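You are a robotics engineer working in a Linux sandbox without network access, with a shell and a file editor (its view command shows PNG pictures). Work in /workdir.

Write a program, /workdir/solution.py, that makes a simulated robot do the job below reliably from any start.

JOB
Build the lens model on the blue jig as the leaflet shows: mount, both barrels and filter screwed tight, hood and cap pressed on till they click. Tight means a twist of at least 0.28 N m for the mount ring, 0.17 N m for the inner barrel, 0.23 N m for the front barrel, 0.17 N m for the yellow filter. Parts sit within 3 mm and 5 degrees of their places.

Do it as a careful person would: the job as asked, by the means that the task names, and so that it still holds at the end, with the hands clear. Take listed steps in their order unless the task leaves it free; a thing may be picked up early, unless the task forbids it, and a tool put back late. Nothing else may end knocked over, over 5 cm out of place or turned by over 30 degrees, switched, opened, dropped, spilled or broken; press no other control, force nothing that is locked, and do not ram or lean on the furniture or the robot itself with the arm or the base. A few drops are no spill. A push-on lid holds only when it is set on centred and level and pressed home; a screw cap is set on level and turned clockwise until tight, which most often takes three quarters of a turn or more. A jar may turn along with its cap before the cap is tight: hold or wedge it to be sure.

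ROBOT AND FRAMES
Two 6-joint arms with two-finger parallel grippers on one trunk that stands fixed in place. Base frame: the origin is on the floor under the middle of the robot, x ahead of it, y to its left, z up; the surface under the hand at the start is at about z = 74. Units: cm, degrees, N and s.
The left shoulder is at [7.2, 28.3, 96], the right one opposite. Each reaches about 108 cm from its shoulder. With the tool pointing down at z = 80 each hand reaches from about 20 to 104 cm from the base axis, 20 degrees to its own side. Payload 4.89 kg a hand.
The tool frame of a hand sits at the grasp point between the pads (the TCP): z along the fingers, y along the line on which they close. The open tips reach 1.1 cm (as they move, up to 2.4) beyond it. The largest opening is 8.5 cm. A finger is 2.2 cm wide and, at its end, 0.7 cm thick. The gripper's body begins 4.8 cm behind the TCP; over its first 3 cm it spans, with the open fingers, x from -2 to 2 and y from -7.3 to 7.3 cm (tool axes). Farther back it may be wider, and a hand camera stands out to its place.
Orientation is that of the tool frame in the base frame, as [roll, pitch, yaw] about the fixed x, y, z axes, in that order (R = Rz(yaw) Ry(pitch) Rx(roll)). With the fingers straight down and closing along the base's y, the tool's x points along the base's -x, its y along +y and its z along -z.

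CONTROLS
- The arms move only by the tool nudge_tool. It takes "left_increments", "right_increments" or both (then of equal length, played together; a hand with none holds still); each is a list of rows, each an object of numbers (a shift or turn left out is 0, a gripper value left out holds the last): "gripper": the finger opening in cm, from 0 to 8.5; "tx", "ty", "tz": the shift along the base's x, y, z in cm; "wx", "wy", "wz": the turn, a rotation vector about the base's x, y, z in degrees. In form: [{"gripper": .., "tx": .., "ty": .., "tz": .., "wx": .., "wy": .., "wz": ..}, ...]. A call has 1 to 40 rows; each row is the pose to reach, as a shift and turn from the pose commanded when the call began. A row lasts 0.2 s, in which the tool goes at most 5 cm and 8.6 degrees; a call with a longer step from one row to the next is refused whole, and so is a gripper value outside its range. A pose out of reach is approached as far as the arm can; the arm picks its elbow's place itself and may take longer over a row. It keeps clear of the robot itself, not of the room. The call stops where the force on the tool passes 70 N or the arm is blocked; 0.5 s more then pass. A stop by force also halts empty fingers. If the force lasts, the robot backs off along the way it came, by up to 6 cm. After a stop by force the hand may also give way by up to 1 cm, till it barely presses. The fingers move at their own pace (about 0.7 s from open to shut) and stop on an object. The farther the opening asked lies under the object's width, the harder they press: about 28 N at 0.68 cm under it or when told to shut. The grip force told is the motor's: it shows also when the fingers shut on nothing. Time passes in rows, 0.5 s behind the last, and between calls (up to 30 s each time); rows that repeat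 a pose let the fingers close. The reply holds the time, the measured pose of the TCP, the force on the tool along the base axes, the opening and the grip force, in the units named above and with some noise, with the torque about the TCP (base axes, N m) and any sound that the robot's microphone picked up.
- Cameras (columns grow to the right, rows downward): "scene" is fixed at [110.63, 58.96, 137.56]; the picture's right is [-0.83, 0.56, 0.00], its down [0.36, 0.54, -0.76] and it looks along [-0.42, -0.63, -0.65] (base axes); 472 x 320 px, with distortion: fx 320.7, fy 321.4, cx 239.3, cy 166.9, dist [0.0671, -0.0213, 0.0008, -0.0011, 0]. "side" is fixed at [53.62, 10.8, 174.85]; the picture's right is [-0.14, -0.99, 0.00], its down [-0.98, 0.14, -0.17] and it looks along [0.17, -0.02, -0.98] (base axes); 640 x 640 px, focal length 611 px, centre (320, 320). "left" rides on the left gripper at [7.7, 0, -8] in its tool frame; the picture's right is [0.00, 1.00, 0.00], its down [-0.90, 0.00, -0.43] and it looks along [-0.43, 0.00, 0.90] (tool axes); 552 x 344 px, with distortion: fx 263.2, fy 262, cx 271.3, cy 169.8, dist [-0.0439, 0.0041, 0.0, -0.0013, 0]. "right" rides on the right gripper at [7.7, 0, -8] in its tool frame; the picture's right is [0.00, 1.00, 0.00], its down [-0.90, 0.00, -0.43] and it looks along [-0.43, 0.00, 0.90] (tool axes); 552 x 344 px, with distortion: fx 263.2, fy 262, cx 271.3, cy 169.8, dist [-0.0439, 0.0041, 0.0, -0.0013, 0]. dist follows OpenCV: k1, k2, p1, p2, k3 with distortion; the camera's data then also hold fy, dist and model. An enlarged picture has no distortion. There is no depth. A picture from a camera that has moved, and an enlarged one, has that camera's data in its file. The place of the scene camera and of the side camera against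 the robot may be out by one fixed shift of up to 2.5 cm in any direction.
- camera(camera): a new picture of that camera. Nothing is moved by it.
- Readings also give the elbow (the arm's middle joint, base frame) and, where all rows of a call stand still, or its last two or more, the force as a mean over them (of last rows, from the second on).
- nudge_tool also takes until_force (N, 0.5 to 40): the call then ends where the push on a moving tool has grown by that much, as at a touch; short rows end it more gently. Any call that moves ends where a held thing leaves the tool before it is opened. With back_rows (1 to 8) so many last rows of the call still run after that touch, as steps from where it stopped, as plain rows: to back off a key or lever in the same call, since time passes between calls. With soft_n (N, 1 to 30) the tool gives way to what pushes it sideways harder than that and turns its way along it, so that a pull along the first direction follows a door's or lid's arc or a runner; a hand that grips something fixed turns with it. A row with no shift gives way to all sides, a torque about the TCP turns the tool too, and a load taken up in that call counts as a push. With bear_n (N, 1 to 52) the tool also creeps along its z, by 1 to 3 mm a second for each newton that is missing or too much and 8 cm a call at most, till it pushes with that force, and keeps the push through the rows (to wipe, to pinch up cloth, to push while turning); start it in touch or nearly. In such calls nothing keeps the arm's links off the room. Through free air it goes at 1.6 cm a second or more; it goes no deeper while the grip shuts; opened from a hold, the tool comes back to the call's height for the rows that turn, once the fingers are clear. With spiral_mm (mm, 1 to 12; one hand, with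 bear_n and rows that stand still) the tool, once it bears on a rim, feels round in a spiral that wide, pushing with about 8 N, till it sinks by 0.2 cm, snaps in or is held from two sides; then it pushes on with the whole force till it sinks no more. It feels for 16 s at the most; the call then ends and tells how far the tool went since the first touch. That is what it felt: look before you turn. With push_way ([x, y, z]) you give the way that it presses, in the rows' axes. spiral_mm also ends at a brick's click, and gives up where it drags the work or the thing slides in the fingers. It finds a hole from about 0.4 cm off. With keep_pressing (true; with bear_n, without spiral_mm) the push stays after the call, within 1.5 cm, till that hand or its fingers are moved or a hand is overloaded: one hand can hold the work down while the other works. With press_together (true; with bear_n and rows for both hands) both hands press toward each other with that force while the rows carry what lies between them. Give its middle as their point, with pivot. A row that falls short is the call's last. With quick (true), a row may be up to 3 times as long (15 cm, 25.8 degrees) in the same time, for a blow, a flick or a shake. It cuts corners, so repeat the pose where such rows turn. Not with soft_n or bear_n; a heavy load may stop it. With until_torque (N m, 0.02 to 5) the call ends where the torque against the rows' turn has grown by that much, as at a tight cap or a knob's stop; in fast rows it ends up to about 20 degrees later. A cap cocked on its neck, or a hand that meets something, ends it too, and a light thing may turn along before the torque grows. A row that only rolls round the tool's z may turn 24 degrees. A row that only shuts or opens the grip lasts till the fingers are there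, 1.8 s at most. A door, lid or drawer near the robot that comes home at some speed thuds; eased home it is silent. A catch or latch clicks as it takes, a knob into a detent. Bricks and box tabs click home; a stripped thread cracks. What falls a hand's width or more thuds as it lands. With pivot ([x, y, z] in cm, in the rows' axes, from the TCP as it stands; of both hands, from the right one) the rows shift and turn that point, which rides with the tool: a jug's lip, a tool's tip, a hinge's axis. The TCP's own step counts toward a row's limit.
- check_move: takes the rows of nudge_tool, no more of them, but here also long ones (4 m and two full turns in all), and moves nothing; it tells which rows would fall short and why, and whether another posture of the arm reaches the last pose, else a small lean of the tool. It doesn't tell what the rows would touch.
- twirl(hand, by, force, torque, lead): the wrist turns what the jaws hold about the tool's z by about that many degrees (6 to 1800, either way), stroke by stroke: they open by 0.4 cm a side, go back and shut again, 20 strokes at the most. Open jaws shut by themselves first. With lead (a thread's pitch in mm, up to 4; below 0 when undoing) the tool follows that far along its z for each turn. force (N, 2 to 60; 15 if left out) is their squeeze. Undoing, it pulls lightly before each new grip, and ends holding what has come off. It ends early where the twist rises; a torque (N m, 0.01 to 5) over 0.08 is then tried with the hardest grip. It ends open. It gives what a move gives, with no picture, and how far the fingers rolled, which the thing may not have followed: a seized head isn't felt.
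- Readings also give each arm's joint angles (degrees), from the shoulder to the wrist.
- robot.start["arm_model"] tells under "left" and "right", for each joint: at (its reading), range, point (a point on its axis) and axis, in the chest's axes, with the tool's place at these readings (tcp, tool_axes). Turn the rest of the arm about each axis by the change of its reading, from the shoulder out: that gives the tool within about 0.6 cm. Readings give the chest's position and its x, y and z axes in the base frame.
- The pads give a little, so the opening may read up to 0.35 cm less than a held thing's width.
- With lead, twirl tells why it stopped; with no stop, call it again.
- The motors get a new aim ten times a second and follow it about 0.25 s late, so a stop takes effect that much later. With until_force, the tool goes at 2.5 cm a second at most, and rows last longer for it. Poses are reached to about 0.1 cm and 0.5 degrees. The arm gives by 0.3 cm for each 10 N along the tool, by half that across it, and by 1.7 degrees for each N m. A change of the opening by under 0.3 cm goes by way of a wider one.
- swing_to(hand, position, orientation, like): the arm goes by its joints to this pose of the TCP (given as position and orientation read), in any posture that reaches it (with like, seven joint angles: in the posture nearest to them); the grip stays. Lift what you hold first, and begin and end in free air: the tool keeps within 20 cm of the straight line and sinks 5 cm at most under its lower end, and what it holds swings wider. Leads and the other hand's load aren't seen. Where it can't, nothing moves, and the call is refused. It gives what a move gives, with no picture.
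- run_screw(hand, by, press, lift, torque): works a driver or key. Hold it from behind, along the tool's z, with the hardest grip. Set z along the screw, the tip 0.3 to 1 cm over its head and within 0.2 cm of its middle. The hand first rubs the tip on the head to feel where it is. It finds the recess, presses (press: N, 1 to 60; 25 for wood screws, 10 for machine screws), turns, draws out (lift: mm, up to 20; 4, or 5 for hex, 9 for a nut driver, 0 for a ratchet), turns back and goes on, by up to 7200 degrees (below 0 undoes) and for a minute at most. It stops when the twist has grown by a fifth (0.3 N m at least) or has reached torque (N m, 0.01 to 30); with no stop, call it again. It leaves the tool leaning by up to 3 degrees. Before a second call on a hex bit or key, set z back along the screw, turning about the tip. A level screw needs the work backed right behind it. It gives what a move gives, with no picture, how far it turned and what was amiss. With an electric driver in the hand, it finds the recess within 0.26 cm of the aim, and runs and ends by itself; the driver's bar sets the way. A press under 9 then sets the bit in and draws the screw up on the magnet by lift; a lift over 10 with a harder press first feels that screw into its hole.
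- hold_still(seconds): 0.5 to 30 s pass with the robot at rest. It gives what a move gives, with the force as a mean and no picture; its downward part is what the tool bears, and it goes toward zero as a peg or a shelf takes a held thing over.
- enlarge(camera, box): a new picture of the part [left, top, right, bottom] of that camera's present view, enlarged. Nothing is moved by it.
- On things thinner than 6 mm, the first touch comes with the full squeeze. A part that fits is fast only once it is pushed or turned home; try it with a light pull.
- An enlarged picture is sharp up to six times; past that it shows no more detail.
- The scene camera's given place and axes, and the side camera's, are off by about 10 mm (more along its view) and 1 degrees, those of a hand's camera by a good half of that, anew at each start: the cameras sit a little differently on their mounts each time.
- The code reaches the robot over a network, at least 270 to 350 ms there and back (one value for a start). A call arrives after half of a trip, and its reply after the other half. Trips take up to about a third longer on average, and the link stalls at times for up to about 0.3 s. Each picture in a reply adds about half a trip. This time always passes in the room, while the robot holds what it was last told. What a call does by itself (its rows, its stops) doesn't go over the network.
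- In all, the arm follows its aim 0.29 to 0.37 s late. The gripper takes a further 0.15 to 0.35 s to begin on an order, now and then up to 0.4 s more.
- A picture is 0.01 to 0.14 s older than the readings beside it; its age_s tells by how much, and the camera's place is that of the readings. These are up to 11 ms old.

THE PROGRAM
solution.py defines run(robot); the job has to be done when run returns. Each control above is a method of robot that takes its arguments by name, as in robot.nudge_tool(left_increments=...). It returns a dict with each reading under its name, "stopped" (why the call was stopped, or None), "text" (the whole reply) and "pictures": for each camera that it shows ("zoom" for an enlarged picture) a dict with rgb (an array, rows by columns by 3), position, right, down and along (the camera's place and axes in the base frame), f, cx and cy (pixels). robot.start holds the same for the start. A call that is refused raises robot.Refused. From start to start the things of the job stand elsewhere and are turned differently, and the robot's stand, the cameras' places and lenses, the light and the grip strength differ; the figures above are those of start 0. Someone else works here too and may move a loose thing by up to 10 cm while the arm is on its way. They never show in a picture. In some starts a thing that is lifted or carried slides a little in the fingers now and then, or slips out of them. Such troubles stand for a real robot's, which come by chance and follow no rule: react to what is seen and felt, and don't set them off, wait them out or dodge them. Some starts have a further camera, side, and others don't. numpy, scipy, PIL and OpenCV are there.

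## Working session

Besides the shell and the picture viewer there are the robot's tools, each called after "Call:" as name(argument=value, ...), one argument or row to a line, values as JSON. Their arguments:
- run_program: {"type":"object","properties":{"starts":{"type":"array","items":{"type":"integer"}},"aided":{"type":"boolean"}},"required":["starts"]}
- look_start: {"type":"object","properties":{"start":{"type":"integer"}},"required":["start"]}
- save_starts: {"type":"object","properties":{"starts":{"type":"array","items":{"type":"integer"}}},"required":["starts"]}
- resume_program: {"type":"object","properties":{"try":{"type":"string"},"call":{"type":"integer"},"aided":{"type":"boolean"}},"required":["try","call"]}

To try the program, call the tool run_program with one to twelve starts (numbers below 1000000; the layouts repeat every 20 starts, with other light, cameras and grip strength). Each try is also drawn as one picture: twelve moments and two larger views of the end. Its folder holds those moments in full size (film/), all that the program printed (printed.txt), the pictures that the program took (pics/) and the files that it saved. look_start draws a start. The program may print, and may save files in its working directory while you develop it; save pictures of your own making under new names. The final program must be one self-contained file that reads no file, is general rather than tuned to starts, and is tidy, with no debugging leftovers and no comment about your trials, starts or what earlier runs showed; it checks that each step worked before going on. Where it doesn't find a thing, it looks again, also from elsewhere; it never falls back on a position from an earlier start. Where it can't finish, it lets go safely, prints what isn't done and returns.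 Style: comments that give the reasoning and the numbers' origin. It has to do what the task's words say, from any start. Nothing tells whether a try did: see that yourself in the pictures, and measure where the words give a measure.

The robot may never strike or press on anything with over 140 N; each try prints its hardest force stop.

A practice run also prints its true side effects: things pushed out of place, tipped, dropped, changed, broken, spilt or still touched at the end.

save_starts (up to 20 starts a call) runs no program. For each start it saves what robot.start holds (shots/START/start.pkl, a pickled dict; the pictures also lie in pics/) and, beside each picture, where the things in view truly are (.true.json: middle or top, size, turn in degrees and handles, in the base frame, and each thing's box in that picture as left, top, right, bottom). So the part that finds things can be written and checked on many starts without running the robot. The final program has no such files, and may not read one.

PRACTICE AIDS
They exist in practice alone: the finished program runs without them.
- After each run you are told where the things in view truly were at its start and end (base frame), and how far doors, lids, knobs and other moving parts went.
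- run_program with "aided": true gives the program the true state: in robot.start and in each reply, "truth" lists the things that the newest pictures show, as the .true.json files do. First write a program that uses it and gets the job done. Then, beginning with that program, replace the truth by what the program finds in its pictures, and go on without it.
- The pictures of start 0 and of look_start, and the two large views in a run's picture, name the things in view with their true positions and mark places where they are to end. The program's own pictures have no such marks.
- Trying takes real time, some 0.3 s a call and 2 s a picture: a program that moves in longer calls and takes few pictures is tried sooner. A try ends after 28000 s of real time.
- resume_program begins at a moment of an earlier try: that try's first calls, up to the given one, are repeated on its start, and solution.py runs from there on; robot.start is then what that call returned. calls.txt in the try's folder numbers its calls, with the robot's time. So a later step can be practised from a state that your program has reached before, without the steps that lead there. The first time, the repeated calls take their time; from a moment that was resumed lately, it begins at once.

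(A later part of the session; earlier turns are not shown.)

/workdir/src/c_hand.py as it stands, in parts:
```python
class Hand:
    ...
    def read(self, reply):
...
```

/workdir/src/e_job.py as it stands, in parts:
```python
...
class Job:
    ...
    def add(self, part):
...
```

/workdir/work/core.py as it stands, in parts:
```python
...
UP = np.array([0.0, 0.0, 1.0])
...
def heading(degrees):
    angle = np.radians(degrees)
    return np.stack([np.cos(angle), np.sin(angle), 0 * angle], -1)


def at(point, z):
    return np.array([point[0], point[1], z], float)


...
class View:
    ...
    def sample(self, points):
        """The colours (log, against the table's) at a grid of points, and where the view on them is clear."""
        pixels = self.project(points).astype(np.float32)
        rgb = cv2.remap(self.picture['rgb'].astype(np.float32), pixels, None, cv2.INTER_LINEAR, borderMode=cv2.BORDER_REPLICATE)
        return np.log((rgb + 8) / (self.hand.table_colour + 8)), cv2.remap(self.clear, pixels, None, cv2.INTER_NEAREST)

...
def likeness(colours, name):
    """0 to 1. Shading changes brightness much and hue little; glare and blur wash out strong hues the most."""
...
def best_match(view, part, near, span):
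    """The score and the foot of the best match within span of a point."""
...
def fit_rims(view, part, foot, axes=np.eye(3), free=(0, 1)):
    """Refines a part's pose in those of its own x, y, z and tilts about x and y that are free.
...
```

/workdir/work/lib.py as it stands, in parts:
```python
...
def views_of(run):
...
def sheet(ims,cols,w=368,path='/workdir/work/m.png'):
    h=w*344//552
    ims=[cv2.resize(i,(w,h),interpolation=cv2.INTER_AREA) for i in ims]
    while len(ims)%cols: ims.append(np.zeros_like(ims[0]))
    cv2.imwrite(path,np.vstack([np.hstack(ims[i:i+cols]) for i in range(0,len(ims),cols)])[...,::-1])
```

```bash
cd /workdir; cat src/c_hand.py src/d_bench.py
```

```text
class Hand:
    """One arm with its gripper and camera."""

    def __init__(self, robot, name):
        self.robot, self.name = robot, name
        self.mount_error = np.zeros(6)  # shift (cm) and turn (degrees) of the camera, in its own axes
        self.doubt = 0.9                # how far off the camera may be, till it is calibrated
        self.table_colour = None
        self.heard = ''
        model = robot.start['arm_model'][name]
        joints, axes = np.array(model['point']), np.array(model['axis'])
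        self.base = joints[0] + robot.start['chest position']
        self.side = (joints[6] - joints[0]) @ axes[1]
        self.arm_length = sum(np.linalg.norm(np.cross(joints[b] - joints[a], axes[1])) for a, b in ((1, 3), (3, 4)))
        self.wrist_link = abs((joints[6] - joints[5]) @ axes[5])
        self.tool_length = abs((model['tcp'] - joints[5]) @ axes[6])
        self.read(robot.start)
        self.aim = self.pose
        self.first_view = View(robot.start['pictures'][name], self)
        self.first_position, self.first_axes = self.position, self.axes

    def read(self, reply):
        self.reply = reply
        self.heard += str(reply.get('heard', ''))
        self.opening = reply[self.name + '_grip_width']
        self.position = np.array(reply[self.name + '_position'])
        self.axes = Rotation.from_euler('xyz', reply[self.name + '_orientation'], degrees=True).as_matrix()
        tilt = np.cross(self.axes[:, 2], UP)
        tilt = np.degrees(tilt) / np.sinc(np.arcsin(np.linalg.norm(tilt)) / np.pi)
        self.pose = np.r_[self.position, tilt[:2], turn_of(turn(-tilt) @ self.axes @ DOWN)[2]]
        # Of the yaws that are a whole turn apart, keep the one that the wrist is really wound to.
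        wound = self.bearing(self.position) + self.posture(self.pose)[1]
        self.pose[5] = wound + wrap(self.pose[5] - wound)

    def bearing(self, point):
        """The heading of the arm's plane when the wrist stands over a point."""
        offset = point[..., :2] - self.base[:2]
        return np.degrees(np.arctan2(offset[..., 1], offset[..., 0]) - np.arcsin(self.side / apart(point[..., :2], self.base[:2])))

    def posture(self, pose):
        """By how many cm the arm could stretch farther in this pose, and the roll of its last joint."""
        axes = axes_of(pose)
        wrist = pose[..., :3] - self.tool_length * axes[..., 2]
        link = np.cross(axes[..., 2], heading(self.bearing(wrist) + 90))
        link /= np.linalg.norm(link, axis=-1, keepdims=True)
        span = wrist - self.wrist_link * link - self.base
        roll = np.arctan2(-(axes[..., 1] * link).sum(-1), -(axes[..., 0] * link).sum(-1))
        return self.arm_length - np.sqrt((span ** 2).sum(-1) - self.side ** 2), np.degrees(roll)

    def reaches(self, pose):
        """With the elbow still bent by 15 degrees, and the roll 5 degrees inside its stops at 175."""
        spare, roll = self.posture(pose)
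        return (spare > 0.7) & (abs(roll) < 170) & (abs(pose[..., 5] - self.bearing(pose) - roll) < 90)

    def play(self, poses, grip=None, **options):
        """Runs through the poses, one a row. Tells whether something stopped the hand."""
        while len(poses):
            # A call holds 40 rows, and its turns have to stay under half a turn to be unambiguous.
            count = min(40, (np.maximum.accumulate(abs(poses[:, 5] - self.aim[5])) < 160).sum())
            steps = np.c_[poses[:count, :3] - self.aim[:3], turn_of(axes_of(poses[:count]) @ axes_of(self.aim).T)]
            rows = [dict(zip(('tx', 'ty', 'tz', 'wx', 'wy', 'wz'), step)) for step in steps.tolist()]
            if grip is not None:
                rows = [dict(row, gripper=float(grip)) for row in rows]
            self.read(self.robot.nudge_tool(**{self.name + '_increments': rows}, **options))
            # Rows count from the last commanded pose, which isn't told. After a plain move it lies between
            # the pose asked for and the one read (which scatters by 0.6 mm); otherwise it is where the hand is.
            goal, poses = poses[count - 1], poses[count:]
            plain = not self.reply['stopped'] and 'bear_n' not in options and np.linalg.norm((self.pose - goal)[:3]) < 0.6
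            self.aim = (self.pose + goal) / 2 if plain else self.pose
            if self.reply['stopped']:
                return True
        return False

    def move(self, *goals, pace=4.5, grip=None):
        """Goes through free air, slowing into each goal so that no corner is cut."""
        poses = [self.aim]
        for goal in goals:
            start = poses[-1]
            poses += list(leg(start, goal, pace))[:-1]
            rest = goal - poses[-1]
            poses += [goal - share * rest for share in ((0.4, 0.12, 0.03, 0) if np.linalg.norm(rest[:3]) > 1 else (0,))]
        if self.play(np.array(poses[1:]), grip) or np.linalg.norm((self.pose - goals[-1])[:3]) > 1.0:
            raise Setback(f'the {self.name} hand did not get through ({self.reply["stopped"] or "out of reach"})')

    def settle(self, goal, within):
        """Corrects the pose till the readings agree with it to within that many cm and 0.4 degrees of tilt."""
        for _ in range(5):
            if np.linalg.norm((self.pose - goal)[:3]) < within and np.linalg.norm((self.pose - goal)[3:5]) < 0.4:
                break
            self.move(goal, pace=0.8)

    def feel(self, goal, pace=0.2, force=4.0, **options):
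        """Goes on till it touches. A stop acts 0.3 s late: at 0.2 cm a row that is 0.3 cm or 10 N more."""
        return self.play(leg(self.aim, goal, pace), until_force=force, **options)

    def bear(self, force, rows=5, **options):
        self.play(np.tile(self.aim, (rows, 1)), bear_n=force, **options)

    def grip(self, opening):
        self.play(np.tile(self.aim, (2, 1)), opening)

    def overview(self):
        picture = self.robot.camera(camera=self.name)['pictures'][self.name]
        if self.table_colour is None:
            # The fingers take up the lowest third of the picture; the rest is mostly table.
            self.table_colour = np.median(picture['rgb'][:len(picture['rgb']) * 3 // 5], axis=(0, 1)).astype(np.float32)
        view = View(picture, self)
        for *centre, radius in hand_shape(self.opening)[:12]:
            view.hide_ball(self.position + self.axes @ centre, radius + self.doubt)
        return view

    def look(self, point, radius):
        """An enlarged picture of what lies within radius of a point."""
        # The camera rides on the hand, so the point shows where it would have in the first picture.
        view = self.first_view
        point = self.first_position + self.first_axes @ self.axes.T @ (point - self.position)
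        half = view.focal[0] * radius / ((point - view.origin) @ view.axes[:, 2]) * view.size / view.size[1]
        half = np.minimum(half, view.size / 2)
        middle = np.clip(view.project(point), half, view.size - half)
        box = np.r_[middle - half, middle + half].round().astype(int).tolist()
        return View(self.robot.enlarge(camera=self.name, box=box)['pictures']['zoom'], self)


class Bench:
    """What is known of the table: where things stand, and how much room they leave a hand."""

    def __init__(self):
        self.table = 74.0    # as told for the start; felt anew once the jig is found
        self.jig = None      # the point of the table under the jig's axis
        self.leaflet = None  # the middle of its foot edge, and the heading in which it leans back
        self.feet = {}       # where the loose parts stand
        self.built = []

    def area(self, step):
        """A grid over all of the table that an arm can reach."""
        return grid_over((30, -52), (118, 58), self.table, step)

    def seat(self, part):
        return self.jig + (JIG.height + part.seat) * UP

    def top(self):
        return max([self.table + JIG.height] + [self.seat(part)[2] + part.height for part in self.built])

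    def leaflet_corners(self):
        foot, back = self.leaflet
        profile = (-0.5 * heading(back), LEAFLET_DEPTH * heading(back), LEAFLET_HEIGHT * (UP + LEAFLET_SLOPE * heading(back)))
        return np.array([foot + side * LEAFLET_WIDTH / 2 * heading(back + 90) + corner for side in (-1, 1) for corner in profile])

    def mask(self, view):
        """Sets aside the leaflet, whose drawings look like parts, and the model built so far."""
        view.hide(self.leaflet_corners())
        circle = self.jig + 2.9 * heading(np.arange(0, 360, 30))
        view.hide(np.r_[circle + UP, circle + (self.top() - self.table) * UP])
        return view

    def room(self, centres, radii, skip=None):
        """The gap between each ball and the nearest thing on the table, the part skip excepted."""
        posts = [(self.jig, 2.9, self.top()), (self.jig, JIG.radius * np.sqrt(2), self.table + 1.0)]
        posts += [(foot, part.radius, foot[2] + part.height) for part, foot in self.feet.items() if part is not skip]
        outside = [np.stack([apart(centres, foot) - radius, centres[..., 2] - top], -1) for foot, radius, top in posts]
        foot, back = self.leaflet
        depth, side, height = np.moveaxis((centres - foot) @ turn(back * UP), -1, 0)
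        face = (LEAFLET_SLOPE * height - depth) / np.hypot(1, LEAFLET_SLOPE)
        outside.append(np.stack([face, abs(side) - LEAFLET_WIDTH / 2, height - LEAFLET_HEIGHT], -1))
        gaps = [np.linalg.norm(np.maximum(out, 0), axis=-1) + np.minimum(out.max(-1), 0) for out in outside]
        return np.min(gaps, axis=0) - radii

    def hand_room(self, poses, opening, skip=None, load=None):
        """For each pose, the least gap left by the hand and by the part that it holds."""
        balls = hand_shape(opening)
        if load is not None:
            ring = load.foot + (load.part.radius - 0.3) * heading(np.arange(0, 360, 45)) - 0.3 * UP
            balls = np.r_[balls, np.c_[ring, np.full(len(ring), 0.3)]]
        centres = poses[:, None, :3] + balls[:, :3] @ np.swapaxes(axes_of(poses), 1, 2)
        return self.room(centres, balls[:, 3], skip).min(1)

    def route(self, hand, goal, opening, load=None):
        """The shortest of a few ways to the goal that keeps 1.5 cm from everything, or comes nearest to that."""
        start, away = hand.aim, -heading(self.leaflet[1])
        high = max(start[2], goal[2])
        ways = [[goal], [with_z(start, high), goal], [with_z(goal, high), goal]]
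        for share in (0.4, 0.7):
            corner = with_z(start + share * (goal - start), start[2])
            ways.append([corner, with_z(corner, high), goal])
        for z in (high, max(high, self.top() + 5)):
            for first, last in ((0, 0), (0, 12), (12, 0), (12, 12), (22, 22)):
                ways.append([with_z(start, z), shifted(with_z(start, z), first * away), shifted(with_z(goal, z), last * away),
                             with_z(goal, z), goal])
        # An outstretched hand can't rise where it is; it has to come in first.
        for pull in (8, 16):
            inner_start, inner_goal = (shifted(pose, -pull * heading(hand.bearing(pose))) for pose in (start, goal))
            ways += [[inner_start, with_z(inner_start, high), goal], [with_z(inner_goal, high), inner_goal, goal]]

        def cost(way):
            poses = np.concatenate([leg(a, b, 1.0) for a, b in zip([start] + way, way) if abs(b - a).max() > 0.01] + [goal[None]])
            spare, roll = hand.posture(poses)
            lack = np.r_[1.5 - self.hand_room(poses, opening, load=load), 3 * (0.6 - spare), abs(roll) - 171]
            return (np.maximum(lack, 0) ** 2).sum() + 0.01 * len(poses)

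        way = min(ways, key=cost)
        return [b for a, b in zip([start] + way, way[:-1]) if abs(b - a).max() > 0.01 and abs(b - goal).max() > 0.01] + [goal]

    def place_parts(self, views, wanted):
        """Finds the wanted parts in the pictures.

        Look-alikes, such as the two lens cells, are told apart by giving each its own spot so that the scores' sum is greatest.
        """
        grid = self.area(0.18)
        scores = np.array([match(views, part, grid) for part in wanted])
        best = scores.max(0)
        # No two parts stand closer than 3 cm (17 steps), middle to middle.
        spots = np.argwhere((best == maximum_filter(best, 25)) & (best > 0.25))
        nearby = np.array([maximum_filter(score, 13)[tuple(spots.T)] for score in scores])
        for part in wanted:
            self.feet.pop(part, None)
        for row, column in zip(*linear_sum_assignment(nearby, maximize=True)):
            if nearby[row, column] > 0.3:
                score = np.where(apart(grid, grid[tuple(spots[column])]) < 1.6, scores[row], 0)
                self.feet[wanted[row]] = grid[np.unravel_index(score.argmax(), score.shape)]
```

```bash
cd /workdir; cat src/e_job.py
```

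```text
def grasp_pose(part, foot, yaw, lean=0.0):
    """The pose that holds a part standing at foot. A leaning finger's lower corner takes the place of its tip."""
    pose = pose_at(foot, yaw, lean, yaw)
    slant = np.radians(abs(lean))
    # The point 0.8 cm up the pad lies on the part's axis; the corner is half a finger's width (1.1 cm) to its side.
    pad = foot + (part.tips + 0.8 * np.cos(slant) + 1.1 * np.sin(slant)) * UP
    pose[:3] = pad - (tip_length(2 * part.radius) - 0.8) * axes_of(pose)[:, 2]
    return pose


def opening_for(part):
    """0.7 cm of air on either side."""
    return 2 * part.radius + 1.4


@dataclass
class Hold:
    """A part in a hand."""
    hand: Hand
    part: Part
    foot: np.ndarray    # its foot and its axes in the tool's frame
    axes: np.ndarray
    source: np.ndarray  # where it stood

    def place(self):
        return self.hand.position + self.hand.axes @ self.foot, self.hand.axes @ self.axes


class Job:
    def __init__(self, robot):
        self.robot = robot
        self.hands = [Hand(robot, 'left'), Hand(robot, 'right')]
        self.bench = Bench()
        self.hold = None

    # Moving about

    def travel(self, hand, goal, grip=None):
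        """Takes a hand to a pose in free air, after the other has made way."""
        for other in self.hands:
            if other is not hand:
                self.park(other)
        self.go(hand, goal, grip)

    def go(self, hand, goal, grip=None):
        load = self.hold if self.hold and self.hold.hand is hand else None
        way = [goal] if self.bench.jig is None else self.bench.route(hand, goal, max(hand.opening, grip or 0), load)
        hand.move(*way, pace=3.0 if load else 4.5, grip=grip)

    def park(self, hand):
        """In front of its own shoulder, above the leaflet's top, the hand is out of everything's way."""
        home = pose_at([50, hand.base[1], self.bench.table + 30])
        if apart(hand.pose, home) > 3:
            self.go(hand, home, 8.5)

    def hover_z(self):
        """At this height the fingertips pass 1.5 cm over the tallest loose part."""
        return self.bench.table + 8.0

    # Finding things

    def survey(self, round_number=0):
        """Pictures of the whole table from 30 cm up, which clears the leaflet. Each round looks from other places."""
        views = []
        spread = (0, 8, -8, 15)[round_number % 4]
        for hand, y in zip(self.hands, (24 + spread, -12 - spread)):
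            for x, lean in ((46, 0), (64, 0), (82, 12)):
                self.travel(hand, pose_at([x - abs(spread) / 2, y, self.bench.table + 30], 0, lean), 8.5)
                views.append(hand.overview())
        return views

    def calibrate(self, hand):
        """Views the jig's ring from all round and from several heights, leaning as far as the arm's reach demands."""
        ring, views = self.bench.jig + JIG.height * UP, []
        bearing = hand.bearing(ring)
        for roll, place in ((0, (0, 0, 7)), (-65, (1, 4, 17)), (-130, (0, 0, 7)), (-20, (0, -5, 19)), (65, (0, -3, 11)), (130, (0, 2, 8))):
            for lean in range(0, 50, 5):
                pose = pose_at(ring, bearing + roll, lean, bearing)
                pose[:3] -= axes_of(pose) @ place
                if hand.reaches(pose):
                    self.travel(hand, pose, 8.5)
                    views.append(hand.look(ring, 5.0))
                    break
        jig, support = fit_camera(hand, views, self.bench.jig) if len(views) > 3 else (None, 0)
        if support < 0.4:
            raise Setback(f'the {hand.name} camera does not make out the ring of the jig')
        hand.doubt = 0.15
        return jig, views

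    def feel_height(self, hand):
        """Touches the jig's ring with both fingertips, which gives the table's height in the arm's own terms."""
        opening = 4.0
        pose = pose_at(self.bench.jig + (JIG.height + tip_length(opening)) * UP, hand.aim[5])
        self.travel(hand, shifted(pose, 3 * UP), opening)
        if not hand.feel(shifted(pose, -3 * UP), 0.15, 3.0):
            raise Setback('the jig is not felt where it was seen')
        hand.bear(4, 3)
        self.bench.table = self.bench.jig[2] = hand.position[2] - tip_length(hand.opening) - JIG.height
        hand.move(with_z(hand.aim, self.hover_z()))

    def prepare(self, round_number):
        bench = self.bench
        views = self.survey(round_number)
        jig, blue = find_jig(views, bench.area(0.3))
        *leaflet, paper = find_leaflet(views, bench.area(0.3))
        if blue < 0.2 or paper < 0.25:
            raise Setback('the jig or the leaflet is not found')
        bench.jig, bench.leaflet = jig, leaflet
        near, far = sorted(self.hands, key=lambda hand: apart(hand.base, jig))
        bench.jig, near_views = self.calibrate(near)
        self.feel_height(near)
        bench.jig = fit_camera(near, near_views, bench.jig)[0]
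        if apart(self.calibrate(far)[0], bench.jig) > 0.25:
            raise Setback('the two cameras disagree on the place of the jig')
        bench.leaflet = find_leaflet(views, bench.area(0.3))[:2]
        bench.place_parts([bench.mask(view) for view in views], PARTS)

    def search(self, part):
        """Looks over the table again for all that is still loose."""
        for round_number in range(4):
            views = [self.bench.mask(view) for view in self.survey(round_number)]
            self.bench.place_parts(views, [loose for loose in PARTS if loose not in self.bench.built])
            if part in self.bench.feet:
                return
        raise Setback(f'the {part.name} is nowhere to be seen')

    def sight(self, hand, part):
        """Measures a part from close above, and makes sure that it is that part and stands upright."""
        foot = self.bench.feet.pop(part)
        view = hand.look(foot + part.height * UP, part.radius + 2)
        score, foot = best_match(view, part, foot, 1.8)
        if score < 0.5:
            # It may have been moved; the whole picture takes in about 10 cm round the hand.
            score, foot = best_match(self.bench.mask(hand.overview()), part, foot, 11)
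            if score < 0.5:
                raise Setback(f'the {part.name} is not where it was')
            self.bench.feet[part] = foot
            return False
        self.bench.feet[part] = fit_rims(view, part, foot)[0]
        return True

    # Picking up and putting down

    def reaches_model(self, hand, part):
        pose = grasp_pose(part, at(self.bench.jig, self.bench.top() + 3), hand.bearing(self.bench.jig))
        return hand.reaches(pose)

    def grasps(self, hand, part, foot, lean):
        """The hand's grasps of a part at this lean that it reaches, from above as well, with the room that each leaves."""
        poses = np.array([grasp_pose(part, foot, hand.bearing(foot) + roll, sign * lean)
                          for sign in ((1, -1) if lean else (1,)) for roll in range(-165, 166, 11)])
        above = np.array([with_z(pose, max(pose[2] + 4.5, self.hover_z())) for pose in poses])
        poses = poses[hand.reaches(poses) & hand.reaches(above)]
        return poses, self.bench.hand_room(poses, opening_for(part), skip=part) if len(poses) else np.zeros(0)

    def choose_grasp(self, part):
        """The hand and pose to take a part with, and whether it can go straight onto the model from there.

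        For that the fingers must point straight down. A part that no hand can take so is first brought nearer.
        """
        options = []
        for hand in self.hands:
            for lean in range(0, 41, 5):
                direct = lean == 0 and self.reaches_model(hand, part)
                for pose, room in zip(*self.grasps(hand, part, self.bench.feet[part], lean)):
                    # Room beyond 1.2 cm gains nothing. A leaning hand sees best with its camera on the upper side.
                    camera_low = axes_of(pose)[2, 0] < -0.05
                    cost = (6 * max(0, 1.2 - room) ** 2 + (0 if direct else 2) + lean / 10 + camera_low * lean / 20
                            + apart(pose, hand.aim) / 100 + abs(pose[5] - hand.aim[5]) / 400
                            + max(0, -np.sign(hand.base[1]) * pose[1] - 15))  # not into the other arm's place
                    options.append((cost, hand, pose, direct))
        if not options:
            raise Setback(f'the {part.name} is out of reach')
        return min(options, key=lambda option: option[0])[1:]

    def pick(self, part):
        """Takes a part off the table. Tells whether the hand can set it on the model as it holds it."""
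        for _ in range(4):
            if part not in self.bench.feet:
                self.search(part)
            hand, pose, direct = self.choose_grasp(part)
            before = self.bench.feet[part]
            self.travel(hand, with_z(pose, max(pose[2] + 3, self.hover_z())), opening_for(part))
            if self.sight(hand, part) and apart(self.bench.feet[part], before) < 0.8:
                break
        else:
            raise Setback(f'the {part.name} is not seen clearly')
        foot = self.bench.feet[part]
        pose = shifted(pose, foot - before)
        above = with_z(pose, hand.aim[2])
        hand.move(with_z(pose, min(above[2], foot[2] + part.height + 3.2)), pace=1.5)
        if hand.feel(pose, 0.4, 6.0) and hand.position[2] > pose[2] + 0.3:
            hand.move(above)
            del self.bench.feet[part]
            raise Setback(f'something is under the fingers beside the {part.name}')
        hand.settle(pose, 0.13)
        hand.grip(0)
        # The fingers centre the part between them; along x it stays where it stood.
        local = (foot - hand.position) @ hand.axes * [1, 0, 1]
        self.hold = Hold(hand, part, local, hand.axes.T @ turn(hand.pose[5] * UP), foot)
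        if abs(hand.opening - 2 * part.radius) > 0.3:
            self.let_go()
            raise Setback(f'the fingers missed the {part.name}')
        self.check_hold()
        del self.bench.feet[part]
        hand.move(with_z(pose, max(pose[2] + 5.5, self.hover_z())), pace=1.5)
        return direct

    def let_go(self):
        """Opens the fingers and rises till their tips are over the part, and over the model if they are at it."""
        hand, part, foot = self.hold.hand, self.hold.part, self.hold.place()[0]
        top = max(foot[2] + part.height, self.bench.top() if apart(foot, self.bench.jig) < 3 else 0)
        hand.grip(opening_for(part))
        self.hold = None
        hand.move(with_z(hand.aim, max(top + 3.5, self.hover_z())), pace=2.0)

    def check_hold(self):
        """Looks at the part between the fingers and notes where it is there. Tells whether it is still held square."""
        hold, (foot, axes) = self.hold, self.hold.place()
        view = hold.hand.look(foot + hold.part.height * UP, hold.part.radius + 1.2)
        seen, _, support = fit_rims(view, hold.part, foot, axes)
        if support < 0.4 or apart(seen, foot) > 0.25:
            return False
        hold.foot = (seen - hold.hand.position) @ hold.hand.axes
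        return True

    def set_down(self):
        """Stands the held part on the nearest free spot from which a hand can take it straight onto the model."""
        hand, part, local = self.hold.hand, self.hold.part, self.hold.foot
        bench, lean = self.bench, np.linalg.norm(hand.aim[3:5])
        lean *= np.sign(hand.aim[3:5] @ heading(hand.aim[5] - 90)[:2])
        # The table is convex, so what lies between the things on it is table too.
        known = [bench.jig + 14 * heading(angle) for angle in range(0, 360, 45)] + [self.hold.source] + list(bench.feet.values())
        outline = cv2.convexHull(np.float32([point[:2] for point in known]))
        spots = bench.area(1.5).reshape(-1, 3)
        spots = spots[bench.room(spots, part.radius) > 3.0]
        for spot in spots[np.argsort(apart(spots, hand.position) + 0.3 * apart(spots, bench.jig))]:
            if cv2.pointPolygonTest(outline, spot[:2].tolist(), False) < 0:
                continue
            takers = [self.grasps(taker, part, spot + heading(taker.bearing(spot)), 0)[1]
                      for taker in self.hands if self.reaches_model(taker, part) and spot[1] * np.sign(taker.base[1]) > -15]
            if not any((room > 1.2).any() for room in takers):
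                continue
            for swing in (0, 20, -20, 45, -45, 90, -90):
                pose = pose_at(spot, hand.aim[5] + swing, lean, hand.aim[5] + swing)
                pose[:3] -= axes_of(pose) @ local
                above = shifted(pose, 5.5 * UP)
                if hand.reaches(pose) and hand.reaches(above) and bench.hand_room(pose[None], opening_for(part))[0] > 1.2:
                    self.travel(hand, above)
                    hand.feel(shifted(pose, 1.2 * UP), 0.5)
                    hand.feel(shifted(pose, -0.5 * UP), 0.15, 3.0)
                    bench.feet[part] = at(hand.position + hand.axes @ local, bench.table)
                    self.let_go()
                    return
        raise Setback(f'there is no free spot for the {part.name}')

    # Building

    def over_seat(self, z):
        """The pose that holds the part's foot on the model's axis at height z."""
        pose = pose_at(at(self.bench.jig, z), self.yaw_at_model(self.hold.hand))
        return shifted(pose, -axes_of(pose) @ self.hold.foot)

    def yaw_at_model(self, hand):
        bearing = hand.bearing(self.bench.jig)
        return bearing + np.clip(hand.aim[5] - bearing, -150, 150)

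    def set_on(self):
        """Lowers the held part onto its seat and lets go of it."""
        hand, part, bench = self.hold.hand, self.hold.part, self.bench
        hand.heard = ''
        self.travel(hand, self.over_seat(bench.top() + 1.6))
        for second_try in (False, True):
            if not self.check_hold():
                raise Setback(f'the {part.name} has shifted in the fingers')
            hand.move(self.over_seat(bench.top() + 0.5), pace=0.6)
            hand.settle(self.over_seat(bench.top() + 0.5), 0.1)
            seated = self.over_seat(bench.seat(part)[2] + part.travel)
            # The fits leave about 0.5 mm of play, as much as the arm scatters, so the hand yields sideways.
            hand.feel(shifted(seated, -0.35 * UP), 0.2, 8.0, soft_n=1)
            if second_try and hand.position[2] > seated[2] + 0.2:
                hand.bear(8, spiral_mm=4)
            if hand.position[2] < seated[2] + 0.2:
                break
            hand.move(self.over_seat(bench.top() + 1.6), pace=0.5)
        else:
            raise Setback(f'the {part.name} does not go down onto its seat')
        if part.clicks:
            hand.bear(15)
        self.let_go()
        return hand

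    def check_seat(self, hand, part, rise):
        foot = self.bench.seat(part) + rise * UP
        view = hand.look(foot + part.height * UP, part.radius + 1.5)
        return fit_rims(view, part, foot)

    def screw(self, hand, part):
        """Turns the part till it stops and the twist is half as much again as the job asks for."""
        turns = 0.0
        for _ in range(4):
            pose = grasp_pose(part, self.bench.seat(part) + 0.1 * UP, self.yaw_at_model(hand))
            hand.move(pose, pace=1.5, grip=opening_for(part))
            hand.settle(pose, 0.08)
            hand.read(self.robot.twirl(hand=hand.name, by=1440, force=25, torque=1.5 * part.twist + 0.02, lead=LEAD))
            hand.aim = hand.pose
            turns += abs(float(str(hand.reply['fingers rolled']).split()[0])) / 360
            if 'rose to the torque' in hand.reply['text']:
                break
        else:
            raise Setback(f'the {part.name} does not get tight')
        hand.move(with_z(hand.aim, self.bench.seat(part)[2] + part.height + 3.5), pace=2.0)

    def press(self, hand, part):
        """Pushes on the part's rim with both fingertips, harder each time, till it clicks."""
        opening = 2 * part.radius - 1.0
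        pose = pose_at(self.bench.seat(part) + (part.height + tip_length(opening)) * UP, self.yaw_at_model(hand))
        for force in (22, 35):
            if 'snap' in hand.heard:
                return
            hand.move(shifted(pose, 1.2 * UP), pace=1.0, grip=opening)
            hand.feel(pose)
            hand.bear(force, 8)
            hand.move(shifted(pose, 1.2 * UP), pace=1.0)
        if 'snap' not in hand.heard:
            raise Setback(f'the {part.name} does not click')

    def add(self, part):
        while not self.pick(part):
            self.set_down()
        hand = self.set_on()
        self.check_seat(hand, part, part.travel if part.twist else 0)
        self.bench.built.append(part)
        if part.twist:
            self.screw(hand, part)
        if part.clicks:
            self.press(hand, part)

    def recover(self):
        if self.hold:
            self.hold.hand.grip(0)
            if abs(self.hold.hand.opening - 2 * self.hold.part.radius) > 0.5:
                self.hold = None
            else:
                self.set_down()

    def insist(self, step, tries):
        for number in range(tries):
            try:
                self.recover()
                return step(number)
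            except Setback as setback:
                print(f'{setback}; trying again' if number < tries - 1 else setback)
        raise Setback('gave up')


def run(robot):
    job = Job(robot)
    try:
        job.insist(job.prepare, 3)
        for part in PARTS:
            job.insist(lambda _: job.add(part), 8)
    except Setback:
        print('Not done:', ', '.join(part.name for part in PARTS if part not in job.bench.built))
    for hand in job.hands:
        job.park(hand)
```

```bash
cd /workdir; cat src/z_dev.py; cat work/lib.py; cat work/mkexp.sh; cat work/exp_head.py; cat work/exp1.py
```

```text
# ---------------------------------------------------------------- development wrapper
import pickle, time, inspect, traceback
np.set_printoptions(precision=2, suppress=True, linewidth=200)
DEV = dict(views=[], log=open('log.txt', 'w', buffering=1), t0=time.time(), job=None, tag='')
TRUE_NAME = {'focus ring': 'ribbed focus ring'}
def note(*a):
    j = DEV['job']
    t = max(h.reply['time_s'] for h in j.hands) if j else 0
    print(f'[{t:6.1f} {time.time()-DEV["t0"]:5.0f}]', *a, file=DEV['log'])
def true_things():
    j = DEV['job']
    if 'truth' not in j.robot.start: return {}
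    return {t['name']: t for t in DEV.get('truth', [])}
def _wrap(cls, name, after):
    f = getattr(cls, name) if cls else globals()[name]
    def g(*a, **k):
        try:
            r = f(*a, **k)
        except Setback as e:
            note('  !!', name, e); raise
        after(r, *a, **k); return r
    if cls: setattr(cls, name, g)
    else: globals()[name] = g
def _keep(v, h, *a):
    caller = [f.function for f in inspect.stack()[2:5]]
    j = DEV['job']; held = j.hold and (j.hold.part.name, j.hold.foot.copy())
    DEV['views'].append(dict(picture=v.picture, hand=h.name, position=h.position, axes=h.axes, opening=h.opening, caller=caller, part=DEV['tag'],
        mount_error=h.mount_error.copy(), table_colour=h.table_colour, args=a, held=held, upright=j.hold and j.hold.axes, truth=true_things(), time=h.reply['time_s'],
        jig=None if j.bench.jig is None else j.bench.jig.copy(), top=None if j.bench.jig is None else j.bench.top()))
    note('   picture', len(DEV['views']) - 1, caller[0])
_wrap(Hand, 'look', _keep); _wrap(Hand, 'overview', _keep)
def _played(r, h, poses, grip=None, **o):
    if r or o or 'heard' in h.reply or grip == 0:
        note('   play', h.name, o, 'grip', grip, 'pose', h.pose, 'off', (h.pose - poses[-1])[:3], 'F', h.reply[h.name + '_force'], 'w', h.opening, h.reply[h.name + '_grip_force'], (h.reply['stopped'] or '')[:110], h.reply.get('heard', ''))
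_wrap(Hand, 'play', _played)
_wrap(Hand, 'settle', lambda r, h, goal, w: note('   settled', h.pose - goal))
def _fit(r, view, part, foot, axes=np.eye(3), free=(0, 1)):
    if part is not JIG:
        t = true_things().get(TRUE_NAME.get(part.name, part.name))
        note('   fit', part.name, free, r[0], 'change', (r[0] - foot) @ axes, turn_of(axes.T @ r[1])[:2], f'support {r[2]:.2f}', ('true', t['centre'], t['foot_top_z'], t['tilt']) if t else '')
_wrap(None, 'fit_rims', _fit)
_wrap(None, 'best_match', lambda r, v, part, near, span: part is not JIG and note('   match', part.name, f'{r[0]:.2f}', r[1], 'moved', (r[1] - near)[:2]))
_wrap(None, 'fit_camera', lambda r, h, v, f: note('camera', h.name, h.mount_error, r))
_wrap(None, 'find_jig', lambda r, *a: note('jig', r))
_wrap(None, 'find_leaflet', lambda r, *a: note('leaflet', r))
_wrap(Bench, 'place_parts', lambda r, b, v, w: note('parts', {p.name: f[:2] for p, f in b.feet.items()}, 'missing', [p.name for p in w if p not in b.feet]))
def _route(r, b, h, goal, opening, load=None):
    poses = np.concatenate([leg(a, c, 1.0) for a, c in zip([h.aim] + r, r)])
    room = b.hand_room(poses, opening, load=load).min()
    if room < 1.0 or len(r) > 3: note('   route', h.name, h.aim, '->', goal, len(r), f'room {room:.2f}')
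_wrap(Bench, 'route', _route)
_wrap(Job, 'choose_grasp', lambda r, j, part: note('grasp', part.name, r[0].name, r[1], r[2], 'room', j.bench.hand_room(r[1][None], opening_for(part), skip=part)))
_wrap(Job, 'feel_height', lambda r, j, h: note('table', j.bench.table))
_wrap(Job, 'set_down', lambda r, j: note('set down'))
for _n in ('pick', 'set_on', 'screw', 'press', 'prepare'): _wrap(Job, _n, lambda *a: None)
_add = Job.add
def _add2(j, part):
    DEV['tag'] = part.name; note('=====', part.name); return _add(j, part)
Job.add = _add2
_init = Job.__init__
def _init2(j, robot):
    _init(j, robot); DEV['job'] = j
Job.__init__ = _init2
class _Spy:
    def __init__(s, robot): s._r = robot; s.start = robot.start; s.Refused = robot.Refused
    def __getattr__(s, n):
        def call(**k):
            r = getattr(s._r, n)(**k)
            if n in ('camera', 'enlarge') and 'truth' in r: DEV['truth'] = r['truth']
            if n == 'twirl':
                note('   twirl', k['by'], r[k['hand']+'_position'], r[k['hand']+'_orientation'], [l for l in r['text'].split('\n') if not l.startswith(('left', 'right', 'chest', 'time_s'))])
            return r
        return call
_run = run
def run(robot):
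    try:
        _run(_Spy(robot))
    except Exception:
        note(traceback.format_exc()); print(traceback.format_exc()[-600:])
    note('end')
    for v in DEV['views']:
        v['picture'] = dict(v['picture'], rgb=cv2.imencode('.png', v['picture']['rgb'])[1])
    pickle.dump(DEV['views'], open('views.pkl', 'wb'))
import pickle, time, glob, sys
exec(open('/workdir/work/core.py').read())
np.set_printoptions(precision=2,suppress=True,linewidth=200)
PART={p.name:p for p in PARTS}
class FH: pass
def views_of(run):
    out=[]
    for d in pickle.load(open(f'/workdir/runs/{run}/views.pkl','rb')):
        h=FH(); h.__dict__.update(d); h.name=d['hand']; h.doubt=0.15
        v=View(dict(d['picture'],rgb=cv2.imdecode(d['picture']['rgb'],1)),h); v.d=d; v.run=run; v.index=len(out); v.kind=d['caller'][0]; v.part=PART.get(d['part'])
        if 'dist' in d['picture']:
            for *c,r in hand_shape(h.opening)[:12]: v.hide_ball(h.position+h.axes@c,r+h.doubt)
        out.append(v)
    return out
def draw(v,part,foot,axes=np.eye(3),col=(0,255,0),im=None):
    im=v.picture['rgb'].copy() if im is None else im
    for r,z in part.rims:
        for u in v.project(foot+z*axes[:,2]+r*heading(np.arange(0,360,10))@axes.T): cv2.circle(im,tuple(u.round().astype(int).tolist()),1,col,-1)
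    return im
def sheet(ims,cols,w=368,path='/workdir/work/m.png'):
    h=w*344//552
    ims=[cv2.resize(i,(w,h),interpolation=cv2.INTER_AREA) for i in ims]
    while len(ims)%cols: ims.append(np.zeros_like(ims[0]))
    cv2.imwrite(path,np.vstack([np.hstack(ims[i:i+cols]) for i in range(0,len(ims),cols)])[...,::-1])
#!/bin/bash
# mkexp.sh layout expfile
cd /workdir; ./build.sh final
python3 - $1 <<'P' >> solution.py
import pickle,sys
s=pickle.load(open(f'/workdir/shots/{sys.argv[1]}/start.pkl','rb'))
s['pictures']={k:dict(v,rgb=v['rgb']*0) for k,v in s['pictures'].items() if k in('left','right')}
import zlib
print('import zlib\nSTART=zlib.decompress(%r)'%zlib.compress(pickle.dumps(s)))
P
cat work/exp_head.py $2 >> solution.py; python3 -m py_compile solution.py

import pickle
np.set_printoptions(precision=2, suppress=True, linewidth=200)
def resume_job(robot, layout):
    now = robot.start
    class Shim:
        Refused = robot.Refused
        def __getattr__(s, n): return getattr(robot, n)
    r = Shim(); r.start = pickle.loads(START)
    j = Job(r)
    for h in j.hands:
        h.read(now); h.aim = h.pose; h.doubt = .15; h.table_colour = np.float32([160, 140, 110])
    return j
def truth(robot, name):
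    return [(t['centre'], t['foot_top_z'], t['tilt']) for t in robot.check_move(left_increments=[dict(tx=0.0)]).get('truth', []) if t['name'] == name]
def run(robot):
    j = resume_job(robot, 3); h = j.hands[0]; b = j.bench; part = PARTS[3]
    h.mount_error = np.array([0.39, -0.04, 0.46, 0.21, 0.12, 0.04]); b.jig = np.array([78.05, 10.04, 73.99]); b.built = list(PARTS[:3])
    local = np.array([0.0, 0, 2.18]); j.held = h, part, local
    def look():
        foot = h.position + h.axes @ j.held[2]; ax = turn(h.pose[5] * UP)
        v = h.look(foot + UP, 4)
        f, a, su = fit_rims(v, part, foot, ax); f2, a2, su2 = fit_rims(v, part, f, ax, (0, 1, 2, 4))
        j.held = h, part, (f - h.position) @ h.axes
        print('  hold', j.held[2], round(su, 2), (f2 - f) @ ax, turn_of(ax.T @ a2)[1].round(1), truth(robot, 'scale ring'))
    look()
    seated = j.over_seat(b.seat(part)[2])
    for off in ((0, 0), (0.13, 0), (-0.1, 0.1)):
      for opts, pace in ((dict(until_force=10), 0.2), (dict(until_force=10, soft_n=2), 0.2), (dict(until_force=10, soft_n=1), 0.4)):
        top = shifted(j.over_seat(b.top() + 0.5), [*off, 0])
        h.move(top, pace=0.6); h.settle(top); t = h.reply['time_s']
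        goal = with_z(top, j.over_seat(b.seat(part)[2])[2] - 0.3)
        for k in range(3):
            h.play(leg(h.aim, goal, pace), **opts)
            print(off, opts, pace, 'off', (h.pose - goal), 'F', h.reply['left_force'], round(h.reply['time_s'] - t, 1), (h.reply['stopped'] or '')[:60])
            if h.position[2] < goal[2] + 0.5: break
        print('  ', truth(robot, 'scale ring'))
        h.play(leg(h.aim, j.over_seat(b.top() + 1.6), 0.3))
        look()
```

```bash
cd /workdir; cat > work/t1.py <<'E'
exec(open('/workdir/work/lib.py').read())
V=views_of('013_start5')
ims=[V[i].picture['rgb'] for i in (32,33)]
V4=views_of('013_start4')
for v in V4[-60:]:
    print(v.index,v.kind,v.d['caller'][:2],v.d['part'],round(v.d['time']))
sheet(ims,2,552)
E
python3 work/t1.py | head -70; grep -n -A12 "===== scale" runs/013_start5/log.txt | cut -c1-220 | head -40
```

```text
60 sight ['sight', 'pick'] front barrel 570
61 check_hold ['check_hold', 'pick'] front barrel 578
62 sight ['sight', 'pick'] front barrel 603
63 check_hold ['check_hold', 'pick'] front barrel 611
64 survey ['survey', 'search'] front barrel 621
65 survey ['survey', 'search'] front barrel 624
66 survey ['survey', 'search'] front barrel 626
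67 survey ['survey', 'search'] front barrel 633
68 survey ['survey', 'search'] front barrel 636
69 survey ['survey', 'search'] front barrel 640
70 sight ['sight', 'pick'] front barrel 653
71 sight ['sight', 'pick'] front barrel 653
72 survey ['survey', 'search'] front barrel 658
73 survey ['survey', 'search'] front barrel 660
74 survey ['survey', 'search'] front barrel 664
75 survey ['survey', 'search'] front barrel 670
76 survey ['survey', 'search'] front barrel 673
77 survey ['survey', 'search'] front barrel 676
78 sight ['sight', 'pick'] front barrel 691
79 sight ['sight', 'pick'] front barrel 691
80 survey ['survey', 'search'] front barrel 695
81 survey ['survey', 'search'] front barrel 698
82 survey ['survey', 'search'] front barrel 702
83 survey ['survey', 'search'] front barrel 708
84 survey ['survey', 'search'] front barrel 711
85 survey ['survey', 'search'] front barrel 714
86 sight ['sight', 'pick'] front barrel 727
87 sight ['sight', 'pick'] front barrel 727
88 survey ['survey', 'search'] front barrel 732
89 survey ['survey', 'search'] front barrel 735
90 survey ['survey', 'search'] front barrel 738
91 survey ['survey', 'search'] front barrel 744
92 survey ['survey', 'search'] front barrel 747
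93 survey ['survey', 'search'] front barrel 750
94 sight ['sight', 'pick'] front barrel 764
95 sight ['sight', 'pick'] front barrel 764
96 survey ['survey', 'search'] front barrel 769
97 survey ['survey', 'search'] front barrel 772
98 survey ['survey', 'search'] front barrel 774
99 survey ['survey', 'search'] front barrel 781
100 survey ['survey', 'search'] front barrel 784
101 survey ['survey', 'search'] front barrel 787
102 sight ['sight', 'pick'] front barrel 801
103 sight ['sight', 'pick'] front barrel 801
104 survey ['survey', 'search'] front barrel 805
105 survey ['survey', 'search'] front barrel 808
106 survey ['survey', 'search'] front barrel 811
107 survey ['survey', 'search'] front barrel 818
108 survey ['survey', 'search'] front barrel 821
109 survey ['survey', 'search'] front barrel 824
110 sight ['sight', 'pick'] front barrel 837
111 sight ['sight', 'pick'] front barrel 837
112 survey ['survey', 'search'] front barrel 841
113 survey ['survey', 'search'] front barrel 844
114 survey ['survey', 'search'] front barrel 847
115 survey ['survey', 'search'] front barrel 854
116 survey ['survey', 'search'] front barrel 857
117 survey ['survey', 'search'] front barrel 860
118 sight ['sight', 'pick'] front barrel 873
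119 sight ['sight', 'pick'] front barrel 873
95:[ 338.7   419] ===== scale ring
96-[ 338.7   419] grasp scale ring left [ 79.86  29.18  76.23  -0.     0.   -98.55] True room [4.27]
97-[ 342.0   421]    picture 32 sight
98-[ 342.0   421]    match scale ring 0.47 [80.1  29.26 73.99] moved [0.24 0.08]
99-[ 342.0   422]    picture 33 sight
100-[ 342.0   422]    match scale ring 0.50 [80.1  29.26 73.99] moved [-0.  0.]
101-[ 342.0   422]   !! pick the scale ring is not where it was
102:[ 342.0   422] ===== scale ring
103-[ 347.2   426]    picture 34 survey
104-[ 350.0   428]    picture 35 survey
105-[ 352.8   430]    picture 36 survey
106-[ 359.6   434]    picture 37 survey
107-[ 362.6   436]    picture 38 survey
108-[ 365.6   439]    picture 39 survey
109-[ 365.6   452] parts {'scale ring': array([79.86, 29.18]), 'focus ring': array([83.1 , -1.96]), 'aperture ring': array([ 83.28, -11.5 ]), 'iris unit': array([90.66, 26.66]), 'large lens cell': array([100.38,  33.14])
110-[ 365.6   452] grasp scale ring left [79.86 29.18 76.23  0.   -0.    0.45] True room [5.04]
111-[ 386.4   463]    picture 40 sight
112-[ 386.4   463]    match scale ring 0.47 [80.1  29.26 73.99] moved [0.24 0.08]
113-[ 386.4   464]    picture 41 sight
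114-[ 386.4   464]    match scale ring 0.50 [80.1  29.26 73.99] moved [-0.  0.]
--
116:[ 386.4   464] ===== scale ring
117-[ 391.2   467]    picture 42 survey
118-[ 394.0   469]    picture 43 survey
119-[ 397.0   471]    picture 44 survey
120-[ 403.8   475]    picture 45 survey
121-[ 406.6   477]    picture 46 survey
122-[ 409.4   480]    picture 47 survey
123-[ 409.4   492] parts {'scale ring': array([79.86, 29.18]), 'focus ring': array([83.1 , -1.96]), 'aperture ring': array([ 83.28, -11.5 ]), 'iris unit': array([90.66, 26.66]), 'large lens cell': array([100.38,  33.14])
124-[ 409.4   492] grasp scale ring left [79.86 29.18 76.23  0.   -0.    0.45] True room [5.04]
125-[ 428.7   502]    picture 48 sight
126-[ 428.7   502]    match scale ring 0.44 [80.1  29.26 73.99] moved [0.24 0.08]
127-[ 428.7   503]    picture 49 sight
128-[ 428.7   503]    match scale ring 0.51 [80.02 29.26 73.99] moved [-0.08  0.  ]
--
135:[ 431.0   506] ===== scale ring
136-[ 435.7   509]    picture 52 survey
137-[ 438.7   511]    picture 53 survey
138-[ 441.7   513]    picture 54 survey
139-[ 448.5   518]    picture 55 survey
```

View /workdir/work/m.png

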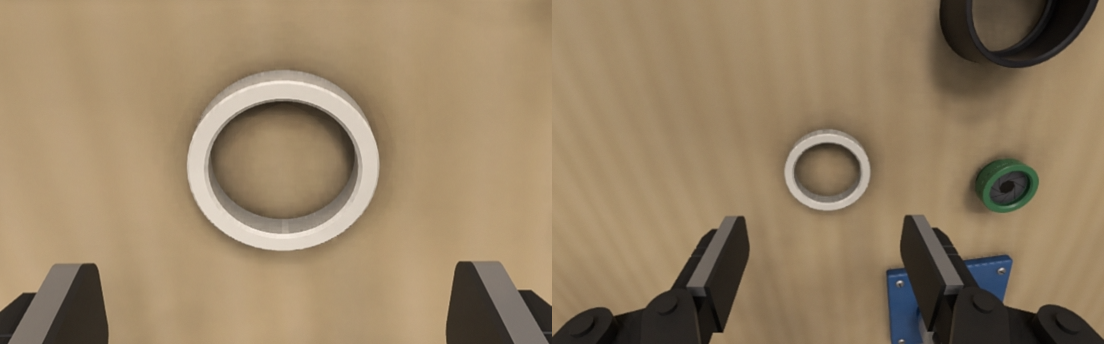

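```bash
cd /workdir; cat > work/t2.py <<'E'
exec(open('/workdir/work/lib.py').read())
TN={'focus ring':'ribbed focus ring'}
for run in sorted(glob.glob('runs/01[13]_start*')):
    run=run[5:]
    try: V=views_of(run)
    except Exception as e: continue
    seen=set()
    for v in V:
        if v.kind!='sight' or 'dist' in v.picture or v.part.name in seen: continue
        t=v.d['truth'].get(TN.get(v.part.name,v.part.name))
        if not t: continue
        seen.add(v.part.name)
        p=v.part; foot=at(t['centre'],74.0)
        if p.name not in ('scale ring','mount ring','front barrel'): continue
        s,f=best_match(v,p,foot,0.5)
        out=[]
        for name,i,o in p.faces:
            pts=f+p.height*UP+np.linspace(i,o,6)[:,None,None]*heading(np.arange(0,360,10))[None]
            c,cl=v.sample(pts)
            out.append((name,np.median(c[...,1]).round(2),np.median(c[...,0]-c[...,1]).round(2),np.median(c[...,2]-c[...,1]).round(2),likeness(c,name).mean().round(2)))
        print(run,p.name,f'{s:.2f}',f'sup {fit_rims(v,p,f)[2]:.2f}',v.hand.table_colour,' '.join(f'{n} {a:.2f} {b:.2f} {c:.2f} L{d:.2f}' for n,a,b,c,d in out))
E
python3 work/t2.py | sort -k2,3 -s
```

```text
011_start0 front barrel 0.73 sup 0.66 [131. 116.  93.] silver -0.12 -0.11 0.22 L0.70
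011_start14 front barrel 0.71 sup 0.83 [184. 154. 118.] silver -0.52 -0.08 0.18 L0.61
011_start3 front barrel 0.71 sup 0.57 [144. 119.  94.] silver -0.35 -0.11 0.20 L0.72
013_start1 front barrel 0.75 sup 0.80 [182. 160. 126.] silver -0.44 -0.08 0.18 L0.69
013_start2 front barrel 0.77 sup 0.80 [152. 134. 105.] silver -0.34 -0.09 0.19 L0.76
013_start4 front barrel 0.83 sup 0.88 [151. 132.  99.] silver -0.09 -0.11 0.23 L0.84
013_start6 front barrel 0.76 sup 0.78 [134. 122.  95.] silver -0.36 -0.11 0.22 L0.74
013_start7 front barrel 0.79 sup 0.79 [136. 110.  76.] silver -0.25 -0.09 0.19 L0.77
013_start8 front barrel 0.78 sup 0.81 [132. 112.  81.] silver -0.23 -0.08 0.21 L0.77
013_start9 front barrel 0.76 sup 0.79 [136. 115.  84.] silver -0.30 -0.10 0.18 L0.75
011_start0 mount ring 0.77 sup 0.47 [170. 143. 113.] silver -0.07 -0.09 0.21 L0.82
011_start14 mount ring 0.80 sup 0.54 [150. 131.  98.] silver -0.13 -0.10 0.23 L0.83
011_start3 mount ring 0.79 sup 0.44 [167. 145. 114.] silver -0.14 -0.09 0.20 L0.87
011_start7 mount ring 0.77 sup 0.66 [133. 112.  79.] silver 0.17 -0.12 0.24 L0.72
013_start1 mount ring 0.83 sup 0.53 [182. 160. 126.] silver -0.10 -0.09 0.20 L0.88
013_start2 mount ring 0.80 sup 0.48 [152. 134. 105.] silver 0.04 -0.11 0.22 L0.81
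013_start4 mount ring 0.80 sup 0.46 [186. 163. 124.] silver -0.12 -0.10 0.22 L0.85
013_start5 mount ring 0.50 sup 0.54 [101.  90.  80.] silver 0.38 -0.05 0.07 L0.29
013_start6 mount ring 0.58 sup 0.40 [134. 122.  95.] silver 0.52 -0.09 0.23 L0.46
013_start7 mount ring 0.77 sup 0.67 [133. 112.  79.] silver 0.17 -0.12 0.24 L0.71
013_start8 mount ring 0.73 sup 0.49 [132. 112.  81.] silver 0.07 -0.09 0.23 L0.77
013_start9 mount ring 0.75 sup 0.47 [136. 115.  84.] silver -0.01 -0.12 0.21 L0.78
011_start0 scale ring 0.89 sup 0.98 [170. 143. 113.] white 0.27 -0.08 0.17 L0.90 table -0.08 0.02 0.00 L0.89
011_start14 scale ring 0.90 sup 0.92 [150. 131.  98.] white 0.47 -0.09 0.19 L0.94 table 0.09 0.01 0.00 L0.87
011_start3 scale ring 0.88 sup 0.98 [167. 145. 114.] white 0.14 -0.09 0.17 L0.88 table -0.27 0.02 -0.03 L0.80
013_start1 scale ring 0.88 sup 0.98 [182. 160. 126.] white 0.27 -0.08 0.17 L0.93 table -0.10 0.02 -0.02 L0.82
013_start2 scale ring 0.85 sup 0.98 [163. 146. 118.] white 0.25 -0.09 0.16 L0.90 table -0.17 0.02 -0.03 L0.73
013_start4 scale ring 0.89 sup 0.98 [186. 163. 124.] white 0.15 -0.09 0.18 L0.86 table -0.23 -0.00 -0.00 L0.88
013_start5 scale ring 0.46 sup 0.98 [101.  90.  80.] white 0.78 -0.05 0.04 L0.31 table 0.41 0.04 -0.15 L0.03
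013_start6 scale ring 0.90 sup 0.97 [134. 122.  95.] white 0.28 -0.10 0.19 L0.95 table -0.11 -0.00 0.00 L0.88
013_start7 scale ring 0.89 sup 0.95 [133. 112.  79.] white 0.46 -0.11 0.20 L0.96 table 0.07 -0.00 0.02 L0.85
013_start8 scale ring 0.88 sup 0.96 [132. 112.  81.] white 0.42 -0.09 0.19 L0.96 table 0.03 0.02 -0.00 L0.88
013_start9 scale ring 0.88 sup 0.95 [152. 134. 101.] white 0.28 -0.10 0.18 L0.92 table -0.09 0.00 0.01 L0.87
```

```bash
cd /workdir; cat > work/t1.py <<'E'
exec(open('/workdir/work/lib.py').read())
V=views_of('013_start5')
V6=views_of('013_start6')
V4=views_of('013_start4')
ims=[V[i].picture['rgb'] for i in range(6)]+[V6[i].picture['rgb'] for i in range(3)]+[V4[i].picture['rgb'] for i in (63,70,71)]
sheet(ims,3,460)
for run in sorted(glob.glob('runs/01[13]_start*')):
    V=views_of(run[5:])
    print(run,[np.median(v.picture['rgb'][:206],axis=(0,1)).astype(int).tolist() for v in V[:6]])
E
python3 work/t1.py
```

```text
runs/011_start0 [[170, 143, 113], [177, 148, 119], [177, 150, 121], [131, 116, 93], [130, 115, 94], [129, 114, 92]]
runs/011_start14 [[184, 154, 118], [168, 139, 106], [170, 142, 109], [150, 131, 98], [148, 129, 98], [151, 130, 99]]
runs/011_start3 [[167, 145, 114], [167, 145, 115], [157, 137, 109], [144, 119, 94], [137, 113, 91], [117, 97, 76]]
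runs/011_start7 [[133, 112, 79], [144, 123, 88], [133, 113, 81], [136, 110, 76], [145, 118, 83], [146, 118, 83]]
runs/013_start1 [[182, 160, 126], [175, 153, 121], [166, 145, 116], [141, 122, 94], [133, 114, 90], [126, 108, 84]]
runs/013_start2 [[163, 146, 118], [166, 148, 119], [144, 129, 105], [152, 134, 105], [147, 128, 102], [146, 129, 101]]
runs/013_start4 [[186, 163, 124], [169, 149, 117], [167, 147, 116], [151, 132, 99], [171, 150, 115], [148, 130, 99]]
runs/013_start5 [[101, 90, 80], [155, 133, 102], [164, 141, 109], [77, 70, 62], [146, 126, 98], [137, 118, 91]]
runs/013_start6 [[134, 122, 95], [129, 118, 94], [122, 112, 90], [129, 119, 92], [143, 133, 105], [129, 119, 94]]
runs/013_start7 [[133, 112, 79], [144, 123, 88], [133, 112, 81], [136, 110, 76], [145, 118, 83], [146, 118, 83]]
runs/013_start8 [[132, 112, 81], [148, 125, 92], [145, 129, 99], [134, 112, 81], [140, 117, 85], [132, 109, 78]]
runs/013_start9 [[152, 134, 101], [152, 134, 102], [140, 124, 95], [136, 115, 84], [139, 118, 87], [119, 101, 73]]
```

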